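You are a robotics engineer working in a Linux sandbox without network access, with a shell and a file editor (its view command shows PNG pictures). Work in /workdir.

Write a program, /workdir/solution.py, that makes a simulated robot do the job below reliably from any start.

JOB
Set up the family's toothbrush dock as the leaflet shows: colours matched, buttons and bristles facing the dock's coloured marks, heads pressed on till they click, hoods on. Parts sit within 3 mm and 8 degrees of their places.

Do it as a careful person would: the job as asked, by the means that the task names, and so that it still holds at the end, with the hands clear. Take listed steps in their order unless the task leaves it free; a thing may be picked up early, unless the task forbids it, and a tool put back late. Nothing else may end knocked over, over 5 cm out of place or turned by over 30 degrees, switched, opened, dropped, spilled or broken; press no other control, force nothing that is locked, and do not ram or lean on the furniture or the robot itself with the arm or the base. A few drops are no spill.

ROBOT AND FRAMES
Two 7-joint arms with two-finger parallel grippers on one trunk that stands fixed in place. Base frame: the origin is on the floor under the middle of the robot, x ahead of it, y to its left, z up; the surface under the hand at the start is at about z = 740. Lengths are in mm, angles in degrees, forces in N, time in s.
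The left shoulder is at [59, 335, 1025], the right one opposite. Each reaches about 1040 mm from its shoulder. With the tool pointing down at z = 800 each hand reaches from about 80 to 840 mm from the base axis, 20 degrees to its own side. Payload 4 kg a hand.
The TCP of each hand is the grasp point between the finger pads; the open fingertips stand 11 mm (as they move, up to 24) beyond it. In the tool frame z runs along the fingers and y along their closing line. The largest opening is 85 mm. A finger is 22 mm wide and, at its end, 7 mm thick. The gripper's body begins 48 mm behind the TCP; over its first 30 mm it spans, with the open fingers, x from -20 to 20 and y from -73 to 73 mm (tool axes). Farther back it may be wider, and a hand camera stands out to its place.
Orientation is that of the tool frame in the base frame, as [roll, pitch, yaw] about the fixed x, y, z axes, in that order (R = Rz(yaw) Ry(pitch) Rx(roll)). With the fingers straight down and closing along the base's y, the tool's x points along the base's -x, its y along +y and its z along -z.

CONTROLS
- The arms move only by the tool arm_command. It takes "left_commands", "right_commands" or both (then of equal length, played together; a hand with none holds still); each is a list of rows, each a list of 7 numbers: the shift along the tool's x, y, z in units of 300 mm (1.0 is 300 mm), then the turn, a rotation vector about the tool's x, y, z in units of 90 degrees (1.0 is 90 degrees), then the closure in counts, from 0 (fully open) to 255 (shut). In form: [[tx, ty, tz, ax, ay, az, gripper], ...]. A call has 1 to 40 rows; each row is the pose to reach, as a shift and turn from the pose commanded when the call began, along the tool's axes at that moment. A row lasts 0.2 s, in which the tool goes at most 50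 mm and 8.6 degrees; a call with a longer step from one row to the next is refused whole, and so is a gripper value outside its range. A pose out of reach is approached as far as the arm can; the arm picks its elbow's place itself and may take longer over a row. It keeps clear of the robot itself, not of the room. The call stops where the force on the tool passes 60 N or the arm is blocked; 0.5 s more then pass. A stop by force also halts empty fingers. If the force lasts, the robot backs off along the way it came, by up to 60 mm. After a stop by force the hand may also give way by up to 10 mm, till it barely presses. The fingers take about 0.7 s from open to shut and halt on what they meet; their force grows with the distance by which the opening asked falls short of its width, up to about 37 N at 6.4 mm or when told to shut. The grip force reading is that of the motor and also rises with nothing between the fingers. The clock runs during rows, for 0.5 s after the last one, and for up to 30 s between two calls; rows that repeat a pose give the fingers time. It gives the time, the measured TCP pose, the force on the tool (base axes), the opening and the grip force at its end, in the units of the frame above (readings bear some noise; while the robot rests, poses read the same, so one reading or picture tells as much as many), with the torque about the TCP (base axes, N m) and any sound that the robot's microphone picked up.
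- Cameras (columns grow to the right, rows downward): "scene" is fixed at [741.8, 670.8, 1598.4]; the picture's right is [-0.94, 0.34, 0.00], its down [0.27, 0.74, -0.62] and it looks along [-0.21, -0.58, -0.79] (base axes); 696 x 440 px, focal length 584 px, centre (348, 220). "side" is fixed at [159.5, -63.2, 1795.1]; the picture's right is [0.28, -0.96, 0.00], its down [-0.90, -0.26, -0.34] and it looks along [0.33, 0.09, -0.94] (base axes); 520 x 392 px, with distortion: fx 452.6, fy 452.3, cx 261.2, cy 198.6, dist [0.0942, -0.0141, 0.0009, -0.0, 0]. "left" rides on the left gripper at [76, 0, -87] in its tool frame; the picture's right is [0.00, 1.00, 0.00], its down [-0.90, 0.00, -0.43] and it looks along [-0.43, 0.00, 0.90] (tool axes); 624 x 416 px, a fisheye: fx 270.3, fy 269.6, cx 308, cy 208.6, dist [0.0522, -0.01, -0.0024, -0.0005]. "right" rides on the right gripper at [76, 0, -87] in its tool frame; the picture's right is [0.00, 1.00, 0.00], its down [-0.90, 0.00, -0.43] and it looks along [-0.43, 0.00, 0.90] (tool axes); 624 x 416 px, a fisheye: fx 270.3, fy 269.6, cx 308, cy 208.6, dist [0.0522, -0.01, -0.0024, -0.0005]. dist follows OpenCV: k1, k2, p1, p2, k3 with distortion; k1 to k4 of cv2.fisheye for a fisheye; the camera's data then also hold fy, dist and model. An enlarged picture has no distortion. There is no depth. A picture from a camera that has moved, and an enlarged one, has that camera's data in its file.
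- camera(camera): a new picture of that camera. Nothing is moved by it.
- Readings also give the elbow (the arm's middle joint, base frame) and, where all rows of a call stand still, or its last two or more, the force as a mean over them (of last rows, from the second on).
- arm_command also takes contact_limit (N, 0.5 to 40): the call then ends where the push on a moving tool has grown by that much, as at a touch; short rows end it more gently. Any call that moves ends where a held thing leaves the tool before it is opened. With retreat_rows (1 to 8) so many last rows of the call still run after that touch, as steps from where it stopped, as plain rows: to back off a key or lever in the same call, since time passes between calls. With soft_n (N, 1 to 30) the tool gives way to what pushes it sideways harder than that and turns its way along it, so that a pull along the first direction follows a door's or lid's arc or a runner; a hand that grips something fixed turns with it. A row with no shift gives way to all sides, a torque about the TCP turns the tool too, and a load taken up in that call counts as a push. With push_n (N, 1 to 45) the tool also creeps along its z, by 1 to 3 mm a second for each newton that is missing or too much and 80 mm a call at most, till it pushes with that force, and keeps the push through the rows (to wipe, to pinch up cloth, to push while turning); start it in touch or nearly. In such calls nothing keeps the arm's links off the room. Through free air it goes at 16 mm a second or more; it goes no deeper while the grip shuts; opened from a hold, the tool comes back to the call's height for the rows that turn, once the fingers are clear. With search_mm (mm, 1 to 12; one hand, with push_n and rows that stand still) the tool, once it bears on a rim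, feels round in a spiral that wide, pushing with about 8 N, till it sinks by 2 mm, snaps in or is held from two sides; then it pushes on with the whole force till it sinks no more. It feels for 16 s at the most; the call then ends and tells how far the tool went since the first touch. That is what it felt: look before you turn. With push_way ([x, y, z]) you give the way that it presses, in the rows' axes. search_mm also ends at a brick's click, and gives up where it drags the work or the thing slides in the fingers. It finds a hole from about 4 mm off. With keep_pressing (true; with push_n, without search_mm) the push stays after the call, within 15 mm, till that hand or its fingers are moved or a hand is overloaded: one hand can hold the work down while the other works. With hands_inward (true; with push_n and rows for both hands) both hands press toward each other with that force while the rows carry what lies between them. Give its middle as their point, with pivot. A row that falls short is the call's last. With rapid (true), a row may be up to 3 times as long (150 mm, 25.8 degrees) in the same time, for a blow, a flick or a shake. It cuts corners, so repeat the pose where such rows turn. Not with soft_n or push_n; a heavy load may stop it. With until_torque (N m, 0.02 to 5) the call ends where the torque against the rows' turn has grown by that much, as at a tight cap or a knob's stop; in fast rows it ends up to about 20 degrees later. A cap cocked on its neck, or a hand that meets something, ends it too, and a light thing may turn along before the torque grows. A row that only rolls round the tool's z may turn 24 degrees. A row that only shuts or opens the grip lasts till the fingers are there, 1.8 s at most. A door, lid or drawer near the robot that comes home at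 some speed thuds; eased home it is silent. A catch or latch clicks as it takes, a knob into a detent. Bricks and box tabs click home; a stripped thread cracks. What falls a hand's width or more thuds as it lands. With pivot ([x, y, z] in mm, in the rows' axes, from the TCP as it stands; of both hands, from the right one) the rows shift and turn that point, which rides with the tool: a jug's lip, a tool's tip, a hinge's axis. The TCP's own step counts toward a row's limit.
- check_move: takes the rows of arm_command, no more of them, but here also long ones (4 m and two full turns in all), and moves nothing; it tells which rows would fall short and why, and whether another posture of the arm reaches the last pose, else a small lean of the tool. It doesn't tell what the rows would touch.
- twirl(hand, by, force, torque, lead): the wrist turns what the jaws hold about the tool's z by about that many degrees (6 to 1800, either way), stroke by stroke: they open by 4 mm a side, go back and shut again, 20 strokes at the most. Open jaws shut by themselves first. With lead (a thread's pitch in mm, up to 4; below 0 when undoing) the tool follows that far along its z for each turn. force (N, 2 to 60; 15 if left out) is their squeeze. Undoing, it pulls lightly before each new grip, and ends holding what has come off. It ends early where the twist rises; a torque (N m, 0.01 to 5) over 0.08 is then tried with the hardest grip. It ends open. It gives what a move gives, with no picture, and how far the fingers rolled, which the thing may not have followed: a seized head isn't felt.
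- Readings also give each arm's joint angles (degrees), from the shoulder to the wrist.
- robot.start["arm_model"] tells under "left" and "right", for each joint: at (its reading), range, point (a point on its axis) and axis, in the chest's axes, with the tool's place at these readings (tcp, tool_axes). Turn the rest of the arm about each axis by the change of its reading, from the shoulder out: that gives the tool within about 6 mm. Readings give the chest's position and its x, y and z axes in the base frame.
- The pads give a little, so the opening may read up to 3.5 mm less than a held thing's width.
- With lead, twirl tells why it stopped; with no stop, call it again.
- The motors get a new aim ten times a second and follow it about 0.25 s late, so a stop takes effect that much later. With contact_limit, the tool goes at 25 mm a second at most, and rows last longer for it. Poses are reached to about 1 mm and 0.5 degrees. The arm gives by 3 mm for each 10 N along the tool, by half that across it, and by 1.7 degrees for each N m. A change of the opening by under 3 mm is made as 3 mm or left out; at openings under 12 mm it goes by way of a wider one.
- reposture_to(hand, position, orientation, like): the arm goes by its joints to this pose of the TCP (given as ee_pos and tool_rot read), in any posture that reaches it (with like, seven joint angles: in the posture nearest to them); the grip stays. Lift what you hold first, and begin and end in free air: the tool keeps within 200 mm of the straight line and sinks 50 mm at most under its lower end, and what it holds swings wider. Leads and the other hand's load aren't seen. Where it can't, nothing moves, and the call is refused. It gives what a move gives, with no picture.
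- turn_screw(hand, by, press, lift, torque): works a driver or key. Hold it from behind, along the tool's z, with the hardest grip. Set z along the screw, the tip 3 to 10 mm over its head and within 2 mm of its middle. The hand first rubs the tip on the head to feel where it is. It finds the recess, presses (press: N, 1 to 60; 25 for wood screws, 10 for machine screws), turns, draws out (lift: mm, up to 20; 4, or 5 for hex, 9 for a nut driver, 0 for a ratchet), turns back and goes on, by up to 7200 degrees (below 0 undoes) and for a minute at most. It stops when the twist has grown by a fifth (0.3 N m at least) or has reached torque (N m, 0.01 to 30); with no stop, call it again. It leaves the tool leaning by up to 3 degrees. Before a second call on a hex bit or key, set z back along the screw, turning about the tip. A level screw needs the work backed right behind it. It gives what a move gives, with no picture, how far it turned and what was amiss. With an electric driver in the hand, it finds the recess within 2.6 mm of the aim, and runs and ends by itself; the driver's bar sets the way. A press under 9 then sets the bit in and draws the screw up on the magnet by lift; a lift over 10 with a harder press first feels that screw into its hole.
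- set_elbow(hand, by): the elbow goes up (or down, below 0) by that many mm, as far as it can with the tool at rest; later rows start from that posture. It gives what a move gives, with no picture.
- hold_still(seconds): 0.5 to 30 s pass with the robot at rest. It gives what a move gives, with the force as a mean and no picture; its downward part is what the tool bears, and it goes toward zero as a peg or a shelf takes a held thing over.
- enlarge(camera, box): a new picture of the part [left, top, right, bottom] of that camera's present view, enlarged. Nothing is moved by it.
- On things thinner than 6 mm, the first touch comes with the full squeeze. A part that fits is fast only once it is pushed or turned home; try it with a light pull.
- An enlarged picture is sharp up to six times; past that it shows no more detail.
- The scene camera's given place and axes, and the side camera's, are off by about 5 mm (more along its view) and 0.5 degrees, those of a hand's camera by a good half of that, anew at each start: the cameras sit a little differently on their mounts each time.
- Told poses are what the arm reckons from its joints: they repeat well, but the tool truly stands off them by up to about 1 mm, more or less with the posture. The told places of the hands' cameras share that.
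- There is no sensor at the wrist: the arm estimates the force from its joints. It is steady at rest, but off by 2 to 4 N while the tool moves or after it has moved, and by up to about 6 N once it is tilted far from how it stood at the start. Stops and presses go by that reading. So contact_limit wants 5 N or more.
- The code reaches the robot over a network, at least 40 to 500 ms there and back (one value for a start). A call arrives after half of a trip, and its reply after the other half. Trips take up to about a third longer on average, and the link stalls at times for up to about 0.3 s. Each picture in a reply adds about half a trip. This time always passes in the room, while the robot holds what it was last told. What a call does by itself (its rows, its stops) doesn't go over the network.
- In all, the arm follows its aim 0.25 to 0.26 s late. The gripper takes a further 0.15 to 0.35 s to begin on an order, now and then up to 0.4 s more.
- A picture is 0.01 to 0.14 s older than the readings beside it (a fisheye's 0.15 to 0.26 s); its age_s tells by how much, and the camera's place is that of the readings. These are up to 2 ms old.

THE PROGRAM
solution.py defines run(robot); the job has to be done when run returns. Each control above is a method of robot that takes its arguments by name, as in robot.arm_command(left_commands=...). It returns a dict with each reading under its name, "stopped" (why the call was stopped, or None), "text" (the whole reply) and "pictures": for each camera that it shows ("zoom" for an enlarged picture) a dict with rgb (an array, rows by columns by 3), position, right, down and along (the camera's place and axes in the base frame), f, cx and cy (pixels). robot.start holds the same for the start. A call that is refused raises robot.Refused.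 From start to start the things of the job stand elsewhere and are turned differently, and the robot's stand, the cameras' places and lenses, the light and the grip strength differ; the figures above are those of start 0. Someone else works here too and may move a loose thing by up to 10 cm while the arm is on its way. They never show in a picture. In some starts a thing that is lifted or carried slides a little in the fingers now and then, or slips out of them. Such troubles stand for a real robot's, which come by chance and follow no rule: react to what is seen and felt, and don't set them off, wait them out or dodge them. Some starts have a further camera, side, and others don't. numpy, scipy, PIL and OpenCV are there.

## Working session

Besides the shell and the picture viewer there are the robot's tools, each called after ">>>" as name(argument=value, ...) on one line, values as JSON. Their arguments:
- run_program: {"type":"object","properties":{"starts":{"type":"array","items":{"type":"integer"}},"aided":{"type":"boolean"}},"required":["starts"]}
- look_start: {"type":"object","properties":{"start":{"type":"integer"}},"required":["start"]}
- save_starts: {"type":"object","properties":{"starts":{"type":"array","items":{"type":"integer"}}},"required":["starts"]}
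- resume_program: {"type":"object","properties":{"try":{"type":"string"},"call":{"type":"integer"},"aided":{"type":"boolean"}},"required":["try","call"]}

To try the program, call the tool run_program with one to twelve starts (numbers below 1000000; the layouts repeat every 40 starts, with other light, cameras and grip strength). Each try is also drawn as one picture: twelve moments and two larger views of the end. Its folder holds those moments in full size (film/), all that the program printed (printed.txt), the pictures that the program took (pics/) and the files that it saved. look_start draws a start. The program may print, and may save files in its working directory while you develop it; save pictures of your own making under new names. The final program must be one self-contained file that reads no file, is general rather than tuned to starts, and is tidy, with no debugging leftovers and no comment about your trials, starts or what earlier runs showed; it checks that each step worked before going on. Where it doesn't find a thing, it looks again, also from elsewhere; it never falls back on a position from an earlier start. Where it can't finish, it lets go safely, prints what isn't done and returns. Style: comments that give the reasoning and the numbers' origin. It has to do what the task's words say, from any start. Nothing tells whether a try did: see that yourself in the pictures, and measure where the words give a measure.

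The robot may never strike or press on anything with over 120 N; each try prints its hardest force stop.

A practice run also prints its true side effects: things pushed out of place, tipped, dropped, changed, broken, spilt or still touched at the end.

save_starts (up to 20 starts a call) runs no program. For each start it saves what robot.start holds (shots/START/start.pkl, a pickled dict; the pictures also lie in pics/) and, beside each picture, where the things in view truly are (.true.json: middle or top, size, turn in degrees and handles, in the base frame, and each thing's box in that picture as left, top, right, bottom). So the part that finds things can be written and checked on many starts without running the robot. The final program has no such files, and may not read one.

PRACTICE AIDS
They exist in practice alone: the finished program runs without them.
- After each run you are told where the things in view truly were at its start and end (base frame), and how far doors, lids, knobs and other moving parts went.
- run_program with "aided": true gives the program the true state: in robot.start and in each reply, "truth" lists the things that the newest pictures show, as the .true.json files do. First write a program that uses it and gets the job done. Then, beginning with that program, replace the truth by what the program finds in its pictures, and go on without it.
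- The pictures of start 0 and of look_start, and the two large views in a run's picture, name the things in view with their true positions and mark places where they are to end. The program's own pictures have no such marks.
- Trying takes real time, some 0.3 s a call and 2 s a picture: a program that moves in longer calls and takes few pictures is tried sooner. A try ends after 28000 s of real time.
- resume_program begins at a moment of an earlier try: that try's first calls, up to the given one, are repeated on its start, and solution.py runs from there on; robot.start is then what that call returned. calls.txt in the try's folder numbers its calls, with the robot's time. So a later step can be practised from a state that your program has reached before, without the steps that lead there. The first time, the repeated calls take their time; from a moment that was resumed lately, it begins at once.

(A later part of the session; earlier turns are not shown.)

```bash
cd /workdir && sed -n 1,480p dev/src/60_job.py
```

```text
# ---------------------------------------------------------------------------------------------
# Getting about and knowing where things are
# ---------------------------------------------------------------------------------------------

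# (x, y, z, tilt) of the left hand for the survey; together with the right's they cover the table.
SURVEY_POSES = ((450, 390, 1060, 10), (420, 110, 1060, 10), (640, 110, 1090, 28), (640, 390, 1090, 28))
ON_TABLE = (3, 3, 0.6, 0.1, 0.1, 8)  # the spread of a standing thing's pose
FALLEN = (3, 3, 1, 5, 2, 5)  # and of a lying one's, with x along it
IN_SOCKET = (1.2, 1.2, 0.8, 0.6, 0.6, 3)  # and of a brush's in the dock
SEEN = 0.55  # the least support at which a fit counts as having found its thing


class Workplace:
    def __init__(self, robot):
        self.robot = robot
        self.arms = [Arm(robot, "right"), Arm(robot, "left")]
        self.room = Room()
        self.parts = []
        self.dock = self.rack = self.leaflet = None
        self.colours = {}  # socket x: colour

    # ----- moving ------------------------------------------------------------------------------

    @staticmethod
    def bulk(arm):
        """Points all over the hand and its load, in the tool frame."""
        points = hand_points(round(max(arm.opening, arm.asked_opening)))
        return np.vstack([points, apply(arm.held, arm.load.points)]) if arm.load else points

    def route(self, arm, *stops, margin=MARGIN, without=()):
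        """A load is carried low, so that it wouldn't fall far."""
        return [T for start, end in zip([arm.aim, *stops], stops) for T in self.room.route(
            arm, start, end, self.bulk(arm), margin, [arm.load, *without], low=bool(arm.load))]

    def park(self, arm):
        if gap(arm.pose, arm.park)[0] > 10:
            arm.go(self.route(arm, arm.park))
            arm.raise_elbow()

    def make_way(self, arm):
        self.park(next(other for other in self.arms if other is not arm))

    def travel(self, arm, *stops, margin=MARGIN, without=()):
        self.make_way(arm)
        path = self.route(arm, *stops, margin=margin, without=without)
        distance, angle = gap(arm.pose, path[-1])
        if (distance > 70 or angle > 15) and not arm.can_follow(path):
            arm.raise_elbow()
            path = self.route(arm, stops[-1], margin=margin, without=without)
            if not arm.can_follow(path):
                arm.shunned.append(stops[-1])
                raise Setback(f"the {arm.side} hand can't get there")
        # A load goes at 90 mm a second: faster than some 150, a handle that came down would topple.
        # So does a hand with little room, since the arm cuts corners the more, the faster it goes.
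        arm.go(path, step=18 if arm.load or margin < MARGIN else 45)

    def mend_posture(self, arm):
        """The way back to the usual posture swings wide, so it is taken high up."""
        for azimuth, tilt in itertools.product((0, 60, -60), (30, 55)):
            if arm.flipped and not arm.load:
                with contextlib.suppress(Setback, self.robot.Refused):
                    self.travel(arm, pose((530, 330 * arm.sign, 1160), tool_axes(azimuth, tilt)))
                    arm.reposture()

    def look_from(self, arms, points, cameras, attitudes=None):
        """Brings the camera that can do it best to one of the (price, place) pairs."""
        for _ in range(4):
            # The arm that is at work already is preferred.
            found = [(cost + (gap(arm.pose, arm.park)[0] < 10), T, arm) for arm in arms
                     for cost, T in itertools.islice(self.room.vantages(arm, points, cameras, attitudes), 1)]
            if not found:
                break
            _, T, arm = min(found, key=lambda entry: entry[0])
            arm.asked_opening = 85
            with contextlib.suppress(Setback):
                self.travel(arm, T)
                return arm
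        raise Setback("no place to look from")

    def circle_round(self, place, height):
        """Brings a camera to three sides of a place in turn, and yields its arm each time."""
        for side in 180, 60, -60:
            wish = place + spin([0, 0, side]) @ (110, 0, height)
            cameras = [(np.linalg.norm(step) / 30, wish + step)
                       for step in grid_of((-100, -50, 0, 50), (-60, 0, 60), (0, 50, 100, 150))]
            with contextlib.suppress(Setback):
                yield self.look_from(self.arms, circle(35, place, 4), cameras)

    def blockers(self, T, without):
        return [(body.shape, body.pose) for body in self.room.bodies
                if body not in without and not body.lost and gap(body.pose, T)[0] < 260]

    # ----- the first look round ----------------------------------------------------------------

    def survey(self):
        views = []
        for arm in self.arms:
            mine, arm.asked_opening = [], 85
            for x, y, z, tilt in SURVEY_POSES:
                with contextlib.suppress(Setback):
                    self.travel(arm, pose((x, y * arm.sign, z), tool_axes(0, tilt)))
                mine.append(arm.look())
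            # Most of what lies ahead of the robot is bare table.
            middle = np.array(grid_of(range(380, 700, 10), range(-400, 400, 10), [TABLE_Z]))
            arm.eye.table_tint = np.median(np.vstack([
                tint_of(sample(view.smooth(1), at)[sample(view.open_pixels(), at) > 0.99])
                for view, at in ((view, view.pixels(middle)) for view in mine)]), axis=0)
            views += mine
        return views

    def calibrate(self, arm, doubt):
        """Finds how the camera really sits, and where the dock is, which is known within `doubt`."""
        middle = apply(self.dock.pose, [(-50, 0, 34), (50, 0, 34)])
        cameras = [(np.linalg.norm(step) / 120, middle.mean(axis=0) + step) for step in
                   grid_of(range(-300, 101, 50), range(-250, 251, 50), (290, 340))]
        views = []
        for azimuths, tilts in (((-90, -75, -60), (0, 15)), ((-15, 0, 15), (40, 50)),
                                ((60, 75, 90), (0, 15)), ((135, 150, -135, -150), (-10, 0, 10))):
            attitudes = list(itertools.product(arm.sign * np.array(azimuths), tilts))
            with contextlib.suppress(Setback):
                self.look_from([arm], middle, cameras, attitudes)
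                views.append(arm.zoom(apply(self.dock.pose, [(-165, 0, 34), (165, 0, 34)]), 15))
        found = solve_mount(self.dock.pose, doubt, views)
        if found is None:
            raise Setback("the dock isn't where the survey put it")
        self.dock.pose, arm.eye.mount = upright((*found[0][:2, 3], TABLE_Z), yaw_of(found[0])), found[1]
        return views

    def read_marks(self, views):
        """Gives each socket the colour of the dot before it."""
        tints = []
        for x in SOCKETS_X:
            dot = apply(self.dock.pose, circle(3, (x, -28, 34), 8))
            tints.append(np.median([tint_of(sample(view.smooth(1), at)) - view.eye.table_tint for view in views
                                    for at in view.pixels(dot) if view.covers(at)], axis=0))
        order = min(itertools.permutations(COLOURS),
                    key=lambda names: np.linalg.norm(np.array(tints) - [TINTS[n] for n in names], axis=1).sum())
        self.colours = dict(zip(SOCKETS_X, order))

    def take_stock(self):
        views = self.survey()
        survey = Survey(views)
        found = survey.slab("white", 34, 165, 40), survey.slab("wood", 16, 100, 23), survey.leaflet()
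        if any(T is None for T in found):
            raise Setback("the dock, the rack of heads or the leaflet isn't in sight")
        self.dock, self.rack, self.leaflet = map(Body, ("dock", "rack", "leaflet"), (DOCK, RACK, LEAFLET), found)
        self.room.set_table(survey.table())
        self.list_parts(survey)
        # The nearer arm sees the dock from more sides; the other can then do with a single view.
        arms = sorted(self.arms, key=lambda arm: np.linalg.norm(arm.shoulder - self.dock.pose[:3, 3]))
        self.read_marks([view for arm, doubt in zip(arms, (8, 1)) for view in self.calibrate(arm, doubt)])
        # Now that the cameras are known, the same pictures tell more exactly where things are.
        self.list_parts(Survey(views))
        self.shift(self.rack, search(RACK, turned(self.rack.pose, (-2, 0, 2)), views, 8))
        for part in self.parts:
            if not part.lost and part.kind is not HEADS:
                guesses = turned(part.pose, np.arange(0, 90, 15) if part.kind is HOODS else [0])
                part.pose = search(part.shape, guesses, views, 18 if part.kind is HANDLES else 6)

    def list_parts(self, survey):
        free = self.room.table & ~footprint(self.dock.pose, 168, 43) & ~footprint(self.rack.pose, 103, 26)
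        free &= ~footprint(self.leaflet.pose @ pose((0, 100, 0)), 216, 105)
        self.parts = [Part(HEADS, None, self.rack.pose @ pose((x, 0, 16))) for x in PEGS_X]

        def add(kind, colours, places):
            for colour, T in itertools.zip_longest(colours, places):
                self.parts.append(Part(kind, colour, upright((550, 0, TABLE_Z)) if T is None else T))
                self.parts[-1].lost = T is None
                free[near(self.parts[-1].pose, 20)] &= T is None

        for kind in HANDLES, RINGS:
            for names in ("teal",), ("yellow",), ("red", "pink"):
                found = survey.posts(names[0], len(names), free) if kind is HANDLES \
                    else survey.spots(names[0], 6, 9, len(names), free)
                add(kind, names, sorted(found, key=lambda T: survey.lightness(T, 40 if kind is HANDLES else 6)))
        add(HOODS, [None] * 4, survey.spots("purple", 16, 11, 4, free))
        add(BEAKERS, [None], survey.cups(1, free))
        self.room.bodies = [self.dock, self.leaflet, self.rack, *self.parts]

    def shift(self, holder, T):
        """Gives the dock or the rack a new pose, and takes along what stands on it."""
        for part in self.parts:
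            if not part.lost and holder.bears(part) and all(arm.load is not part for arm in self.arms):
                part.pose = T @ inverse(holder.pose) @ part.pose
        holder.pose, holder.lost = T, False

    # ----- a close look ------------------------------------------------------------------------

    @staticmethod
    def fit_at_rest(part, guess, views, blockers):
        stand_in = copy.copy(part)
        stand_in.pose = guess
        if stand_in.lying:
            return fit(part.shape, guess, views, FALLEN, blockers, frame=upright(stand_in.middle, stand_in.heading))
        return fit(part.shape, guess, views, ON_TABLE, blockers)

    def measure(self, part, views, reach):
        """Fits a loose part to the views and stores its pose. Returns how far it was off."""
        kind, blockers = part.kind, self.blockers(part.pose, [part, self.rack])
        turns = [0]
        if reach > 5 and part.lying:
            turns = np.arange(-12, 13, 3)
        elif reach > 5 and kind.faces:
            turns = np.arange(0, 180, 10) if kind is HOODS else (-20, -10, 0, 10, 20, 160, 170, 180, 190, 200)
        guesses = [search(part.shape, turned(part.pose, turns, part.middle), views[-1:], reach, blockers)]
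        if reach > 5 and kind is HOODS and not part.lying:
            guesses = turned(guesses[0], (0, 90))  # its sides differ by 3 mm only
        result = likeliest(self.fit_at_rest(part, guess, views, blockers) for guess in guesses)
        if result.support < SEEN:
            part.lose(part.pose)
            raise Setback(f"the {part} isn't where it was")
        was = part.pose
        part.pose = upright(result.pose[:3, 3], yaw_of(result.pose if kind.faces else was)) \
            if part.standing else result.pose
        # Depth is what a camera is least sure of, and the pads have only a few mm of a ring to hold.
        hover = apply(part.pose, part.corners)[:, 2].min() - TABLE_Z
        if 2 < hover < 7:  # the rack and the sockets are higher than that
            part.pose = shifted(part.pose, (2 - hover) * UP)
        # Which end of a hood is open shows surely only when it stands on one of them.
        if reach > 5 and kind is HOODS and not part.lying \
                and looks_hollow(views[-1], upright(part.middle, part.heading)) == part.standing:
            part.pose = turned(part.pose, [180], part.middle, part.pose[:3, 0])[0]
        return gap(part.pose, was)

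    def look_aslant(self, points, side):
        """Brings a camera to look down at the points at about 45 degrees, from that bearing if it can."""
        cameras = [((turn / 30) ** 2 + abs(out - 150) / 60, points[-1] + spin([0, 0, side + turn]) @ (out, 0, up))
                   for turn, out, up in grid_of((-50, -25, 0, 25, 50), (110, 150, 190), (150, 200))]
        return self.look_from(self.arms, points, cameras)

    def read_button(self, handle):
        """Looks at the handle from one side after another till its panel is seen about face on."""
        side = yaw_of(handle.pose) - 90 if handle.yaw_known else 180.0
        aimed = handle.yaw_known
        for _ in range(7):
            view = self.look_aslant(on_axis(handle.pose, 60, 169), side).zoom(on_axis(handle.pose, 0, 169), 25)
            self.measure(handle, [view], 16)
            blockers = self.blockers(handle.pose, [handle])
            turn = panel_yaw(handle.colour, handle.pose, view, blockers)
            if turn is not None:
                result = fit(handle.shape + PANEL, turned(handle.pose, [turn])[0], [view], ON_TABLE, blockers)
                handle.pose = upright(result.pose[:3, 3], yaw_of(result.pose))
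            askew = abs(wrap(bearing_of(view.pose[:3, 3] - handle.pose[:3, 3]) - yaw_of(handle.pose) + 90))
            # Where no camera gets round far enough to see the panel, the yaw that it was aimed by stands.
            if (aimed and askew > 45) if turn is None else askew < (65 if aimed else 30):
                handle.yaw_known = True
                return
            aimed = turn is not None
            side = yaw_of(handle.pose) - 90 if aimed else side + 110
        raise Setback(f"the button of the {handle} wasn't seen")

    # ----- finding what has been moved or has fallen -------------------------------------------

    def review(self, views):
        """Notes as lost all that the wide views should show and don't."""
        for body in self.dock, self.rack, *self.parts:
            if body.lost or body.paint not in TINTS or getattr(body, "socket", None) is not None:
                continue
            points = apply(body.pose, body.points[::len(body.points) // 150 + 1])
            blockers = self.blockers(body.pose, [body]) + [(LEAFLET, self.leaflet.pose)]
            shares = [view.paint_at(body.paint, points, blockers) for view in views]
            shares = [share for share in shares if share is not None]
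            if shares and max(shares) < 0.25:
                if isinstance(body, Part):
                    body.lose(body.pose)
                body.lost = True

    def find(self, body):
        """Looks round where the thing was last seen, and failing that over the whole table."""
        for everywhere in False, True:
            views = self.survey() if everywhere else [
                arm.look() for arm in self.circle_round(np.array([*body.pose[:2, 3], TABLE_Z]), 300)]
            if not views:
                continue
            if not isinstance(body, Part):
                if self.find_holder(body, views):
                    return
                continue
            self.review(views)
            if self.rack.lost or self.dock.lost:
                return
            # The dock is as white as a head, and the beaker has no paint to go by.
            holders = {HEADS: [self.rack], BEAKERS: []}.get(body.kind, [self.dock, self.rack])
            known = [(other.shape, other.pose) for other in self.room.bodies if not other.lost and other not in holders]
            lumps = []
            for odds, place in self.suspects(body, [view.screened(known) for view in views], holders):
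                reach = body.kind.height / 2
                close = [arm.zoom(circle(reach, place, 8), 35) for arm in self.circle_round(place, 220)]
                if self.identify(body, place, close):
                    return
                if odds > 0.4 and body.paint in TINTS and len(close) > 1:
                    lumps.append(carve([view.screened(known) for view in close], body.paint, place, reach + 25))
            # Its paint is there but its outline doesn't fit, so it leans on something.
            for lump in lumps:
                if len(lump) > 40:
                    return self.fetch(body, lump)
        body.searches += 1
        raise Setback(f"the {body} is nowhere to be seen")

    def find_holder(self, holder, views):
        half_x, half_y, height = holder.corners.max(axis=0)
        found = Survey(views).slab(holder.paint, height, half_x, half_y)
        if found is None:
            return False
        found = upright(found[:3, 3], yaw_of(holder.pose) + wrap(yaw_of(found) - yaw_of(holder.pose), 180))
        found = search(holder.shape, turned(found, (-2, 0, 2)), views, 8)
        found = fit(holder.shape, found, views, ON_TABLE, reach=4).pose
        self.shift(holder, upright((*found[:2, 3], TABLE_Z), yaw_of(found)))
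        return True

    def suspects(self, part, views, holders):
        """Where the views show something like the part, on the table or the holders, as (odds, place)."""
        floor = np.full(GRID.shape[:2], TABLE_Z)
        for holder in holders:
            half_x, half_y, height = holder.corners.max(axis=0)
            floor[footprint(holder.pose, half_x, half_y)] += height
        survey = Survey(views, floor)
        length, width = part.kind.patch
        free = np.ones_like(self.room.table)
        for x, colour in self.colours.items():  # the dock's marks have the parts' paints
            if colour == part.paint or {colour, part.paint} == {"pink", "red"}:
                free &= ~footprint(self.dock.pose @ pose((x, -33, 0)), 17, 14)
        table = ndimage.binary_erosion(self.room.table, iterations=6)  # its edge is known to 15 mm
        found = [(min(area / (0.4 * width ** 2), (1.5 * length * width / area) ** 2, 1), middle)
                 for middle, area in survey.patches(part.paint, min(width / 2, 10), free) if table[cells_of(middle)]]
        if part.kind is BEAKERS:
            found += [(1, T[:2, 3]) for T in survey.cups(2, table)]
        # Most things come to rest within a hand's width or two of where they fell.
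        found = [(size * np.exp(-np.linalg.norm(middle - part.pose[:2, 3]) / 400),
                  np.array([*middle, floor[cells_of(middle)]])) for size, middle in found if size > 0.25]
        return sorted(found, key=lambda entry: -entry[0])[:4]

    def identify(self, part, place, views):
        """Tries the part at that place in each way that it can rest. Returns whether one fits the views."""
        kind, blockers, results = part.kind, self.blockers(upright(place), [part]), []
        for down in (0, 0, -1), *kind.rests:
            axes = Rotation.align_vectors([-UP], [down])[0].as_matrix()
            stand_in = copy.copy(part)
            stand_in.pose = part.rested(axes, place)
            turns = np.arange(0, 360, 10) if stand_in.lying or kind.faces else [0]
            reach = 16 + kind.height / 8
            stand_in.pose = search(part.shape, turned(stand_in.pose, turns, stand_in.middle), views, reach, blockers)
            for guess in turned(stand_in.pose, (0, 180) if len(turns) > 1 else [0], stand_in.middle):
                guesses = turned(guess, np.arange(-6, 7, 2) if len(turns) > 1 else [0], stand_in.middle)
                results.append(self.fit_at_rest(part, search(part.shape, guesses, views, 6, blockers), views, blockers))
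        ground = self.room.ground(0, [body for body in self.room.bodies if body.lost], floor=0)
        for result in sorted(results, key=lambda result: -result.evidence):
            if kind is BEAKERS:  # it is faint against the table, but nothing else has its wide round rim
                seen = result.support > 0.4
            else:  # straight edges of other things can feign an outline, so the paint has to be there too
                shares = [view.paint_at(part.paint, apply(result.pose, part.points), blockers) for view in views]
                seen = result.support > SEEN and np.mean([share for share in shares if share is not None] or 0) > 0.4
            if seen and np.mean(clearances(ground, result.pose, part.points) < -3) < 0.1:
                part.pose, part.lost = result.pose, False
                return True
        return False

    def fetch(self, part, points):
        """Pinches a part that can't be taken the usual way, wherever it allows, and lays it in the open."""
        without = [part] + [body for body in self.room.bodies if body.lost]
        middle, cost = points.mean(axis=0), self.room.pose_costs(without)
        if part.lost:
            axes = Rotation.align_vectors([np.linalg.svd(points - middle, full_matrices=False)[2][0]], [UP])[0]
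            part.pose = pose(middle, axes.as_matrix()) @ pose(-part.kind.height / 2 * UP)
        spots = self.room.free_spots(part, [middle[:2], (500, middle[1])]) + self.room.free_spots(part)
        for _, arm, T, opening in self.room.pinches(self.arms, points, without)[:15]:
            ends = [shifted(T, (spot - middle) * (1, 1, 0)) for spot in spots if np.hypot(*(spot - middle)[:2]) > 25]
            end = min(ends, key=lambda E, arm=arm, T=T: cost(arm, E, 85, 40) + gap(E, T)[0] / 150, default=T)
            self.make_way(arm)
            if arm.can_follow(self.room.route(arm, arm.aim, T, hand_points(85), without=without)[::2] + [T, end]):
                break
        else:
            return self.rake(part, points)
        arm.asked_opening = opening
        self.travel(arm, shifted(T, 45 * UP), without=without)
        arm.feel([T], step=5)
        arm.grip(0)
        if not 2 < arm.opening < opening - 3:
            arm.shunned.append(T)
            arm.grip(opening)
            arm.move([shifted(T, 45 * UP)], step=10)
            part.lose(part.pose)
            raise Setback(f"the fingers didn't close well on the {part}")
        arm.load, arm.held, part.gripped_at = part, inverse(arm.pose) @ part.pose, arm.opening
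        self.travel(arm, shifted(end, 20 * UP), margin=9, without=without)
        self.lower(arm, without)
        part.lose(part.pose)

    def rake(self, part, points):
        """Draws a part out from between two brushes, with the shut fingertips laid on it nearly level."""
        local = apply(inverse(self.dock.pose), points)
        (x, y, _), top = local.mean(axis=0), local[:, 2].max()
        lane, hand, ways = min(GAPS_X, key=lambda gap_x: abs(gap_x - x)), hand_points(0), []
        ground = self.room.ground(4, [body for body in self.room.bodies if self.dock.bears(body)])
        for arm, side in itertools.product(self.arms, (1, -1)):
            axes = tool_axes(yaw_of(self.dock.pose) - 90 * side, TILTS[-1])
            # 8 mm past the row, the fingers' links are at the handles; 33 mm before it, a part can be gripped.
            reach, pull = max(side * y - 3, -8), 33 * side - y
            path = [pose(apply(self.dock.pose, (lane, side * out, top + up)) - axes @ (-11, 0, fingertip_z(0)), axes)
                    for out, up in ((60, 8), (reach, 8), (reach, -5))]
            if abs(lane - x) < 15 and -16 < side * y < 28 and all(lift(ground, T, hand) <= 0 for T in path):
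                ways.append((abs(np.linalg.norm(arm.wrist(path[1])) - 500), arm, path, pull))  # mid-reach is best
        for _, arm, path, pull in sorted(ways, key=lambda way: way[0]):
            self.make_way(arm)
            if arm.can_follow(self.room.route(arm, arm.aim, path[0], hand)[::2] + path):
                break
        else:
            raise Setback(f"the {part} is out of the fingers' reach")
        arm.asked_opening = 0
        self.travel(arm, path[0])
        if not arm.feel(path[1:2])["stopped"]:
            arm.feel(path[2:])
            pressing = shifted(arm.aim, -1.2 * UP)  # some 5 N
            arm.move([pressing, shifted(pressing, pull * self.dock.pose[:3, 1])], step=4)
        part.lose(part.pose)
        arm.go([shifted(arm.aim, 8 * UP), path[0]], step=8)

    def lower(self, arm, without):
        """Goes down till the load or the fingers are on the table, and lets go."""
        room = -lift(self.room.ground(0, without, floor=1.5), arm.aim, hand_points(round(arm.opening)))
        arm.feel([shifted(arm.aim, -room * UP)])
        self.let_go(arm, arm.pose @ arm.held)

    def let_go(self, arm, T):
        part, arm.load = arm.load, None
        part.pose, part.lost = T, False
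        arm.grip(part.gripped_at + 10)
        rise = lift(self.room.ground(6), arm.aim, hand_points(round(arm.opening / 2)))
        arm.move([shifted(arm.aim, np.clip(rise, 25, 70) * UP)], step=12)


# ---------------------------------------------------------------------------------------------
# The job
# ---------------------------------------------------------------------------------------------

# Where to aim, in the hand's level axes, after each miss. The camera is least sure of the way that
# the hand points, so that is varied first, by about the play between a part and its seat.
AIMS = ((0, 0), (0, 0), (1.2, 0), (-1.2, 0), (0, 1.2), (0, -1.2))
# The spreads of a load's pose: as gripped, drawn down by its weight, and thrown about.
FIRM, DRAWN_DOWN, SWUNG = (1, 0.8, 0.3, 0.4, 0.7, 1), (0.6, 0.8, 6, 0.4, 0.7, 1), (8, 1.5, 10, 3, 12, 4)
CLICK_FORCE = 46.0  # N; push fits take up to 45, and the arm stops by itself at 60


class Job(Workplace):
    def __init__(self, robot):
        super().__init__(robot)
        self.setbacks = collections.Counter()  # by their wording, and by (kind, socket)
        self.turns = collections.Counter()  # by part; each one loosens the limit by a degree
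        self.looked_over = False  # the last look at everything has begun

    # ----- taking ------------------------------------------------------------------------------

    def peek(self, arm, T, points, side):
        """A pose near T, turned like it, in which the fingers and their load don't hide the points."""
        screens = [(finger_shape(max(arm.opening, arm.asked_opening)) + HAND_BODY[:1], np.eye(4))]
        if arm.load:
            screens.append((arm.load.shape, arm.held))
        ground, frame, found = self.room.ground(10, [arm.load]), spin([0, 0, attitude(T)[0]]), []
        for back, aside, up in grid_of(range(-15, 91, 15), (0, 20), (0, 20)):
            P = shifted(T, frame @ (-back, side * aside, up))
            P = shifted(P, max(lift(ground, P, self.bulk(arm)), 0) * UP)
            local = apply(inverse(P), points)
            hidden = np.any([piece.entry(apply(inverse(S), CAMERA[:3, 3]), apply(inverse(S), local), 2.5) < 1
                             for shape, S in screens for piece in solids(shape)], axis=0)
            price = 10 * hidden.mean() + gap(P, T)[0] / 60 + 0.3 * arm.strain(P) - abs(side) * aside / 30
            found.append((price, P))
        return min(found, key=lambda entry: entry[0])[1]

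    def take(self, plan):
        """Picks the part up. Returns False, with nothing touched, if it stands other than planned."""
        arm, part = plan.arm, plan.part
        shown = part.points[np.abs(part.points[:, 2] - part.grip_point(plan.face)[2]) < 53]
        arm.asked_opening = plan.opening
        self.travel(arm, self.peek(arm, shifted(plan.tool, 45 * UP), apply(part.pose, shown), 0))
        views = [arm.zoom(apply(part.pose, shown), 16)]
        shift, turn = self.measure(part, views, 14)
        if part.kind is HANDLES and shift > 3:
            part.yaw_known = False
        if shift > 5 or turn > 7 or (part.standing and not part.yaw_known):
            return False
```

```bash
cd /workdir && sed -n 480,943p dev/src/60_job.py
```

```text
            return False
        for _ in range(3):
            self.reach_for(plan)
            self.measure(part, views + [arm.zoom(apply(part.pose, shown), 8)], 4)
            if gap(arm.pose, plan.tool)[0] < 1.6:
                break
        self.close_on(plan)
        loose = apply(part.pose, part.corners)[:, 2].min() < TABLE_Z + 4
        arm.move([shifted(arm.aim, (14 if loose else part.kind.entry + 5) * UP)], step=8, rest=0)
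        arm.check_load()
        return True

    def over(self, plan):
        """The pose over the grip in which the fingers are clear of the part."""
        rise = lift(self.room.ground(4), plan.tool, hand_points(round(plan.face[2] / 2)))
        return shifted(plan.tool, max(rise, 25) * UP)

    def reach_for(self, plan):
        arm = plan.arm
        if gap(arm.pose, plan.tool)[0] > 12:
            self.travel(arm, self.over(plan), margin=4)
        if arm.feel([plan.tool], step=5)["stopped"] and gap(arm.pose, plan.tool)[0] > 2.5:
            self.give_up_grip(plan, "met something on their way to")

    def close_on(self, plan):
        arm, part, width = plan.arm, plan.part, plan.face[2]
        held, point = inverse(arm.pose) @ part.pose, part.grip_point(plan.face)
        arm.grip(width - part.kind.squeeze)
        if abs(arm.opening - width) > 2.2:
            self.give_up_grip(plan, "didn't close well on")
        # Closing draws the part to the middle and squares its faces to the pads.
        axes = (inverse(plan.tool) @ part.pose if part.kind.faces else held)[:3, :3]
        arm.held = pose(apply(held, point) * (1, 0, 1), axes) @ pose(-point)
        arm.load, part.gripped_at = part, arm.opening

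    def give_up_grip(self, plan, trouble):
        plan.arm.shunned.append(plan.tool)
        plan.arm.grip(plan.opening)
        plan.arm.move([self.over(plan)], step=10)
        raise Setback(f"the fingers {trouble} the {plan.part}")

    def measure_load(self, arm):
        """Finds how the load sits in the fingers, where it may have slid or swung. Returns whether it shows."""
        part = arm.load
        shape = part.shape + (CREASES + PANEL * part.yaw_known if part.kind is HANDLES else [])
        # The fingers leave little of it to see, so a wrong pose can fit too. The freer fit is
        # therefore the last resort, and any change has to fit clearly better: the best of many
        # wrong poses gains up to 10 in evidence by chance.
        for spread, border, margin in (DRAWN_DOWN, 10, 0), (SWUNG, 27, 12):
            view = arm.zoom(apply(arm.pose @ arm.held, part.points), border)
            guess = view.tool @ arm.held
            grip = pose(apply(view.tool, (0, 0, fingertip_z(arm.opening) - 8)), tool_axes(attitude(view.tool)[0], 0))
            sunk, (place, ahead, aside) = shifted(guess, -5 * UP), grip[:3, [3, 0, 1]].T
            if spread is DRAWN_DOWN:
                starts = [search(shape, [sunk], [view], 6, plane=UP[None])]
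            else:
                swings = np.linspace(-30, 30, 11) * min(100 / part.kind.height, 1)
                starts = [search(shape, turned(T, (-5, 0, 5), place, ahead), [view], 20, plane=np.array([ahead, UP]))
                          for T in turned(sunk, swings, place, aside)]
            firm = fit(shape, guess, [view], FIRM, frame=grip)
            slid = likeliest(fit(shape, guess, [view], spread, start=T, frame=grip) for T in starts)
            result = slid if slid.support > SEEN and slid.evidence > 1.25 * firm.evidence + margin else firm
            if result.support > (0.68 if spread is DRAWN_DOWN else 0.45):
                arm.held = inverse(view.tool) @ result.pose
                return True
        return False

    # ----- placing -----------------------------------------------------------------------------

    def stack(self, x):
        """The parts in place at that socket, from the bottom up."""
        return [part for kind in STEPS for part in self.parts if part.kind is kind and part.socket == x]

    @staticmethod
    def as_one(stack):
        """The shape of a whole stack in which each part sits right, and its pose."""
        shape = [piece for part in stack for piece in moved(part.shape, on_brush(part.kind))]
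        return shape, upright(stack[0].pose[:3, 3], yaw_of(stack[-1].pose))

    def seat_of(self, kind, x):
        return self.dock.pose @ pose(np.add(kind.seat, (x, 0, 0)))

    def carry_to_dock(self, arm, T):
        """Comes in square to the dock, and so not over the beaker or the other brushes."""
        side = np.sign(apply(inverse(self.dock.pose), arm.pose[:3, 3])[1])
        before = shifted(T, side * 115 * self.dock.pose[:3, 1])
        detour = np.linalg.norm((arm.pose - T)[:2, 3]) > 130 and arm.strain(before) < 6 \
            and lift(self.room.ground(MARGIN, [arm.load]), before, self.bulk(arm)) <= 0
        self.travel(arm, *([before] if detour else []), T)

    def view_seat(self, arm, x, goal):
        """Brings the load over its seat. Returns a view of the dock there, or two of the brush."""
        entry, stack, views = arm.load.kind.entry, self.stack(x), []
        if not stack:
            self.carry_to_dock(arm, shifted(goal, (entry + 27) * UP) @ inverse(arm.held))
            return [arm.zoom(apply(self.dock.pose, (x, 0, 34)), 85)]
        points = np.vstack([apply(below.pose, below.points) for below in stack])
        points = points[points[:, 2] > points[:, 2].max() - 45]
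        for side in 1, -1:
            T = self.peek(arm, shifted(goal, (entry + 12) * UP) @ inverse(arm.held), points, side)
            if views:
                self.travel(arm, T, margin=9)
            else:
                self.carry_to_dock(arm, T)
            views.append(arm.zoom(points, 10))
        return views

    def measure_socket(self, part, x, goal, views):
        """Returns `goal` as moved by what the views show of the dock round an empty socket."""
        blockers = self.blockers(goal, [part, self.dock])
        known, moved_on = (
            fit(DOCK, T, views, (2, 2, 0.6, 0.1, 0.1, 1), blockers, frame=T @ pose((x, 0, 34)))
            for T in (self.dock.pose, search(DOCK, [self.dock.pose], views, 8, blockers)))
        # The load may hide all but the dock's long edges, and then any shift along them fits as well.
        result = moved_on if moved_on.evidence > 1.25 * known.evidence + 12 else known
        if result.support < SEEN:
            self.dock.lost = True
            raise Setback("the dock isn't where it was")
        self.shift(self.dock, upright(result.pose[:3, 3], yaw_of(result.pose)))
        mouth = apply(result.pose, (x, 0, 34))
        return upright(mouth + (part.kind.seat[2] - 34) * UP, yaw_of(self.dock.pose if part.kind.period else goal))

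    def measure_stack(self, part, x, goal, views):
        """Returns `goal` as moved by what the views show of the brush that takes the part."""
        stack = self.stack(x)
        shape, base = self.as_one(stack)
        blockers = self.blockers(base, [part, *stack])
        result = fit(shape, search(shape, [base], views, 7, blockers), views, IN_SOCKET, blockers)
        if result.support < 0.45:
            self.dock.lost = True
            for below in stack:
                below.checked = False
            raise Setback(f"the brush for the {part} isn't where it was")
        mouth = on_axis(result.pose @ on_brush(part.kind), part.kind.entry)[0]
        twist = wrap(yaw_of(result.pose) - yaw_of(self.dock.pose)) if part.kind is HOODS else 0  # it follows the head
        return upright(mouth - part.kind.entry * UP, yaw_of(goal) + twist)

    def put(self, arm, x, goal):
        """Sets the load into its seat at socket x and lets go."""
        part, kind = arm.load, arm.load.kind
        for aim in AIMS:
            views, held = self.view_seat(arm, x, goal), arm.held
            seen = self.measure_load(arm)
            room = self.room.pose_costs([part, *self.stack(x)])(arm, goal @ inverse(arm.held), arm.opening + 9, 0)
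            if not seen or (max(gap(held, arm.held)) > 5 and room == np.inf):
                arm.shunned.append(goal @ inverse(held))
                raise Setback(f"the {part} has shifted too far in the fingers")
            views = [view.screened([(part.shape, view.tool @ arm.held)]) for view in views]
            seat = (self.measure_stack if self.stack(x) else self.measure_socket)(part, x, goal, views)
            tool = seat @ inverse(arm.held)
            tool = shifted(tool, spin([0, 0, attitude(tool)[0]])[:, :2] @ aim)
            above = shifted(tool, (kind.entry + 6) * UP)
            self.travel(arm, shifted(above, 8 * UP), margin=4)
            arm.go([above])
            # A head starts to grip its shaft 13 mm short of its seat, and one that has missed stops at
            # 20. A push of 12 N tells the two well apart: it takes the first down to about 7.
            clicked = arm.feel([above, shifted(tool, (11 if kind is HEADS else -1.5) * UP)]).get("heard")
            clicked = clicked or (kind is HEADS and arm.press(12))
            arm.check_load()
            if arm.pose[2, 3] - tool[2, 3] < kind.binds or not self.comes_off(arm, x):
                break
            arm.go([shifted(arm.aim, max(above[2, 3] + 5 - arm.aim[2, 3], 0) * UP)])
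        else:
            for below in self.stack(x):
                below.checked = False
            raise Setback(f"the {part} won't go on")
        part.needs_press = kind is HEADS and not (clicked or arm.press(CLICK_FORCE))
        self.let_go(arm, seat)
        part.socket, part.checked, part.doubts = x, False, 0

    def comes_off(self, arm, x):
        """Backs off after a miss. If the brush comes along, the load was on it after all."""
        rise = 17 * UP  # less than a socket's depth
        arm.go([shifted(arm.aim, rise)], step=8)
        if not self.stack(x):
            return True
        shape, base = self.as_one(self.stack(x))
        view = arm.zoom(on_axis(base, 100, 170), 25)
        blockers = self.blockers(base, [arm.load, *self.stack(x)]) + [(arm.load.shape, arm.pose @ arm.held)]
        stayed, came = (fit(shape, search(shape, [T], [view], 3, blockers), [view], IN_SOCKET, blockers)
                        for T in (base, shifted(base, rise)))
        if likeliest([stayed, came]) is stayed or came.support < SEEN:
            return True
        arm.feel([shifted(arm.aim, -rise)])
        return False

    def set_down(self, arm, goal):
        """Sets the load down on the table."""
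        part = arm.load
        self.travel(arm, shifted(goal, 30 * UP) @ inverse(arm.held))
        seen = self.measure_load(arm)
        tool = goal @ inverse(arm.held)
        tool = shifted(tool, max(lift(self.room.ground(0, [part]), tool, hand_points(round(arm.opening))), 0) * UP)
        if seen:
            arm.go([shifted(tool, 10 * UP)])
        arm.feel([shifted(tool, -2 * UP)], step=2)
        arm.check_load()
        if lean_of(goal) < 30:  # it settles on its foot
            goal = upright(goal[:3, 3], yaw_of(goal))
        self.let_go(arm, part.rested(goal[:3, :3], np.array([*on_axis(goal, part.kind.height / 2)[0, :2], TABLE_Z])))

    def free_hand(self, arm):
        """Sets a load down nearby, the way up that it is nearest to, and as level as the hand allows."""
        part, lean = arm.load, wrap(attitude(arm.pose)[1] - upright_tilt(arm.held))
        pick = Plan(0, arm, part, (0, 0, arm.opening), 0, arm.opening, arm.held, None)
        spots = self.room.free_spots(part, [arm.pose[:2, 3]]) + self.room.free_spots(part)
        plans = next(filter(None, (self.room.layings([pick], spots, 90 * round(lean / 90) + np.unique([-off, off]))
                                   for off in range(0, 46, 5))), None)
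        if not plans:
            raise Setback(f"no place to set the {part} down")
        self.set_down(arm, min(plans, key=lambda plan: plan.cost + np.dot(
            gap(plan.goal @ inverse(arm.held), arm.pose), (0.01, 0.02))).goal)

    # ----- making sure -------------------------------------------------------------------------

    def see_on_seat(self, part):
        """Measures a part that has been let go. Returns how far it stands proud, or None if it isn't there."""
        kind, stack = part.kind, self.stack(part.socket)
        below = stack[:stack.index(part)]
        points = on_axis(part.pose, -25 * bool(below), kind.height)
        front, view = yaw_of(self.dock.pose) - 90, None
        for side in sorted((front - 25, front + 25, front + 155, front - 155), key=lambda side: abs(wrap(side - 180))):
            try:
                view = self.look_aslant(points, side).zoom(points, 30)
            except Setback:
                continue
            seat = self.seat_of(kind, part.socket)
            if below:  # it goes by the brush, which has some play in its socket
                shape, base = self.as_one(below)
                blockers = self.blockers(base, below)
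                seen = fit(shape, search(shape, [base], [view], 6, blockers), [view], IN_SOCKET, blockers)
                seat = pose((seen.pose @ on_brush(kind))[:3, 3], seat[:3, :3])
            blockers, play = self.blockers(seat, [part]), 0.3 if below else 2
            turns = turned(seat, np.arange(-48, 49, 6) if kind.faces else [0])
            guesses = (search(part.shape, turns, [view], 2 * play, blockers),
                       search(part.shape, [shifted(seat, 10 * UP)], [view], 12, blockers, plane=UP[None]))
            home, proud = (fit(part.shape, T, [view], (play, play, 1, 1, 1, 4), blockers) for T in guesses)
            result = proud if proud.evidence > 1.15 * home.evidence else home
            if result.support > SEEN:
                part.pose = upright(result.pose[:3, 3], yaw_of(result.pose if kind.faces else part.pose))
                return result.pose[2, 3] - seat[2, 3]
        if view is None:
            raise Setback(f"no place to look at the {part} from")
        return None

    def check(self, part):
        """Looks whether a part that has been let go sits right, and sees to it if it doesn't."""
        x, kind, stack = part.socket, part.kind, self.stack(part.socket)
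        part.doubts += 1
        proud = self.see_on_seat(part)
        if proud is None:
            was = self.dock.pose
            self.find(self.dock)
            if gap(was, self.dock.pose)[0] > 3:
                return
            for other in stack:
                other.checked = False
            for other in stack[stack.index(part):]:
                other.lose(other.pose)
            raise Setback(f"the {part} isn't in its place any more")
        if kind is HANDLES:
            try:
                self.read_button(part)
            finally:  # it has just been seen there, so one poor picture doesn't make it lost
                part.lost, part.socket = False, x
        off = inverse(self.seat_of(kind, x)) @ part.pose
        # A fitted height is good to 2 mm. A part that is down is centred by its seat, so the wide
        # limit for its place only has to allow for the arms, which may disagree by 4 mm.
        if proud > 3.3 or np.hypot(*off[:2, 3]) > 7 or part.needs_press:
            if kind in (HEADS, HOODS):  # drawing these off could pull the whole brush out
                self.press_on_top(part)
            elif stack[-1] is part:
                part.socket = None
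            raise Setback(f"the {part} didn't sit right")
        twist = wrap(yaw_of(off), kind.period) if kind.period else 0
        brush = [other for other in stack if other.kind in (HANDLES, HEADS)]
        if part in brush:  # once clicked together they turn as one, so they share their error
            twist = np.mean([wrap(yaw_of(other.pose) - yaw_of(self.dock.pose)) for other in brush])
        if abs(twist) > (6 if self.looked_over else kind.twist) + self.turns[part]:
            self.turns[part] += 1
            self.turn_in_place(part, -twist)
        else:
            part.checked, part.doubts = True, 0

    def turn_in_place(self, part, angle):
        """Grips a part that sits in its seat and turns it about the brush's axis."""
        stack = self.stack(part.socket)
        pivot, cost = on_axis(stack[0].pose, 160)[0], self.room.pose_costs(stack[:stack.index(part) + 1])
        plan = self.feasible(self.room.plans(self.room.picks(self.arms, part, cost),
                                             turned(part.pose, [angle], pivot)[0], 360, cost))
        if not plan:
            raise Setback(f"the {part} is out of the fingers' reach")
        plan.arm.asked_opening = plan.opening
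        self.travel(plan.arm, shifted(self.over(plan), 15 * UP))
        self.reach_for(plan)
        self.close_on(plan)
        plan.arm.feel(turned(plan.arm.aim, (angle / 2, angle), pivot))
        for other in stack if part.kind is not HOODS else ():
            other.pose = turned(other.pose, [angle], pivot)[0]
        self.let_go(plan.arm, plan.goal)

    def press_on_top(self, part):
        """Pushes a head or a hood home with the shut fingertips, whose seam crosses its width."""
        top, cost = on_axis(part.pose, part.kind.height)[0], self.room.pose_costs(self.stack(part.socket))
        ways = []
        for arm, turn, tilt in itertools.product(self.arms, (90, 270), (-10, 0, 10, 20)):
            axes = tool_axes(yaw_of(part.pose) + turn, tilt)
            T = pose(top - fingertip_z(0) * axes[:, 2], axes)
            ways.append((cost(arm, T, 0, 30) + (tilt / 12) ** 2, arm, T))
        _, arm, T = min(ways, key=lambda way: way[0])
        arm.asked_opening = 0
        self.travel(arm, shifted(T, 14 * UP))
        if not arm.feel([shifted(T, -4 * UP)]).get("heard"):
            arm.press(CLICK_FORCE + 4 if part.kind is HEADS else 10)
        arm.move([shifted(arm.aim, 30 * UP)], step=12)
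        part.needs_press, part.pose = False, self.seat_of(part.kind, part.socket)

    # ----- the steps ---------------------------------------------------------------------------

    def feasible(self, plans):
        """The first of the plans that the arm itself finds in reach all along."""
        refused = []
        for plan in plans:
            arm, part, tool = plan.arm, plan.part, plan.tool
            end = plan.goal @ inverse(plan.held)
            if len(refused) == 12:
                break
            if any(arm is other and gap(tool, T)[1] + gap(end, E)[1] < 35 and gap(end, E)[0] < 60
                   for other, T, E in refused):
                continue
            hand = hand_points(round(plan.opening))
            loaded = np.vstack([hand, apply(plan.held, part.points)])
            self.make_way(arm)
            with contextlib.suppress(Setback):
                if arm.can_follow(self.room.route(arm, arm.aim, tool, hand)[::2] + [tool]
                                  + self.room.route(arm, tool, end, loaded, without=[part], low=True)):
                    return plan
            refused.append((arm, tool, end))
        return None

    def shunt(self, parts, onward):
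        """Moves one of the parts to where it stands free, or at least a step nearer to that."""
        for part in parts:
            choices = [self.room.relays(self.arms, part, [0], onward)] if part.standing \
                else self.room.rightings(self.arms, part)
            plan = next(filter(None, (self.feasible(filter(part.untried, plans)) for plans in choices)), None)
            if plan:
                if self.take(plan):
                    part.laid_at.append(plan.goal)
                    self.set_down(plan.arm, plan.goal)
                return
        part = min(parts, key=lambda part: self.setbacks[part])
        self.setbacks[part] += 1
        self.fetch(part, apply(part.pose, part.points))

    def at_hand(self, kind, x):
        """The loose parts of this kind that would do for socket x."""
        colour = self.colours[x] if kind in (HANDLES, RINGS) else None
        return [part for part in self.parts
                if part.kind is kind and part.colour == colour and part.socket is None and not part.lost]

    def fill(self, kind, x):
        """One go at getting a part of this kind into its place at socket x."""
        parts = self.at_hand(kind, x)
        if parts[0].standing and not parts[0].yaw_known:
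            self.read_button(parts[0])
        goal, stack = self.seat_of(kind, x), self.stack(x)
        picks = cheapest_first(pick for part in parts if part.standing for pick in self.room.picks(self.arms, part))
        onward = functools.partial(self.room.plans, goal=goal, period=kind.period,
                                   cost=self.room.pose_costs(stack + (parts if len(parts) == 1 else [])))
        plan = self.feasible([plan for plan in onward(picks) if plan.cost < 9])
        if not plan:
            return self.shunt(parts, onward)
        try:
            if self.take(plan):
                self.put(plan.arm, x, plan.goal)
        finally:
            part = plan.part
            if part.lost and np.linalg.norm((part.pose - goal)[:2, 3]) < 10:  # it may have dropped into place
                part.lost, part.pose, part.socket, part.checked = False, plan.goal, x, False

    def undone(self):
        """The (kind, socket) pairs that are still to be filled, in the leaflet's order."""
        # The far end first: a hand that leans in from the robot's side then passes over less.
        sockets = sorted(SOCKETS_X, key=lambda x: -min(
            np.linalg.norm(self.seat_of(HANDLES, x)[:2, 3] - arm.shoulder[:2]) for arm in self.arms))
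        return [(kind, x) for kind in STEPS for x in ([WELL_X] if kind is BEAKERS else sockets)
                if not any(part.kind is kind for part in self.stack(x))]

    def advance(self):
        """Does what is most pressing. Returns False when nothing is left to do."""
        for arm in self.arms:
            self.mend_posture(arm)
        if not self.colours:
            self.take_stock()
            return True
        undone = self.undone()
        ready = [task for task in undone if task[0] is undone[0][0] and self.at_hand(*task)]
        # The search for a missing part is taken up again when nothing else can be done.
        lost = [body for body in self.room.bodies if body.lost and not (body.missing and ready)]
        unchecked = [part for x in (WELL_X, *SOCKETS_X) for part in self.stack(x)
                     if not part.checked and part.doubts < 4]
        if any(arm.load for arm in self.arms):
            self.free_hand(next(arm for arm in self.arms if arm.load))
        elif unchecked and not self.dock.lost:
            self.check(unchecked[0])
        elif lost:
            self.find(min(lost, key=lambda body: (isinstance(body, Part), body.searches, -body.corners[:, 2].max())))
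        elif ready:
            # Within a step, a socket that gives trouble waits till the others have made room.
            kind, x = min(ready, key=lambda task: self.setbacks[task])
            try:
                self.fill(kind, x)
            except Setback:
                self.setbacks[kind, x] += 1
                raise
        elif not self.looked_over:
            self.looked_over = True
            for x in WELL_X, *SOCKETS_X:
                self.stack(x)[0].checked = self.stack(x)[-1].checked = False
        else:
            return False
        return True

    def work(self):
        for _ in range(250):  # some 50 goes do it when all is well
            try:
                if not self.advance():
                    break
            # A picture that shows nothing of use may also leave the arithmetic with nothing to go on.
            except (Setback, self.robot.Refused, ValueError, IndexError, cv2.error) as trouble:
                print(f"Setback: {trouble}.")
                self.setbacks[str(trouble)] += 1
                if self.setbacks[str(trouble)] > 8:
                    break

    def withdraw(self):
        """Sets down whatever is still held and takes the hands clear."""
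        for arm in sorted(self.arms, key=lambda arm: arm.load is None):
            for _ in range(3):
                with contextlib.suppress(Setback, self.robot.Refused):
                    if arm.load:
                        self.free_hand(arm)
                    self.park(arm)

    def report(self):
        if not self.colours:
            print("Not done: nothing has been set up.")
            return
        missing = [f"{self.colours.get(x, 'dock')}'s {kind.name}" for kind, x in self.undone()]
        doubtful = [str(part) for part in self.parts if part.socket is not None and not part.checked]
        if missing:
            print("Not done: " + ", ".join(missing) + ".")
        if doubtful:
            print("Placed, but not seen to sit right: " + ", ".join(doubtful) + ".")
        if not missing and not doubtful:
            print("The dock is set up.")


def run(robot):
    job = Job(robot)
    job.work()
    job.withdraw()
    job.report()
```

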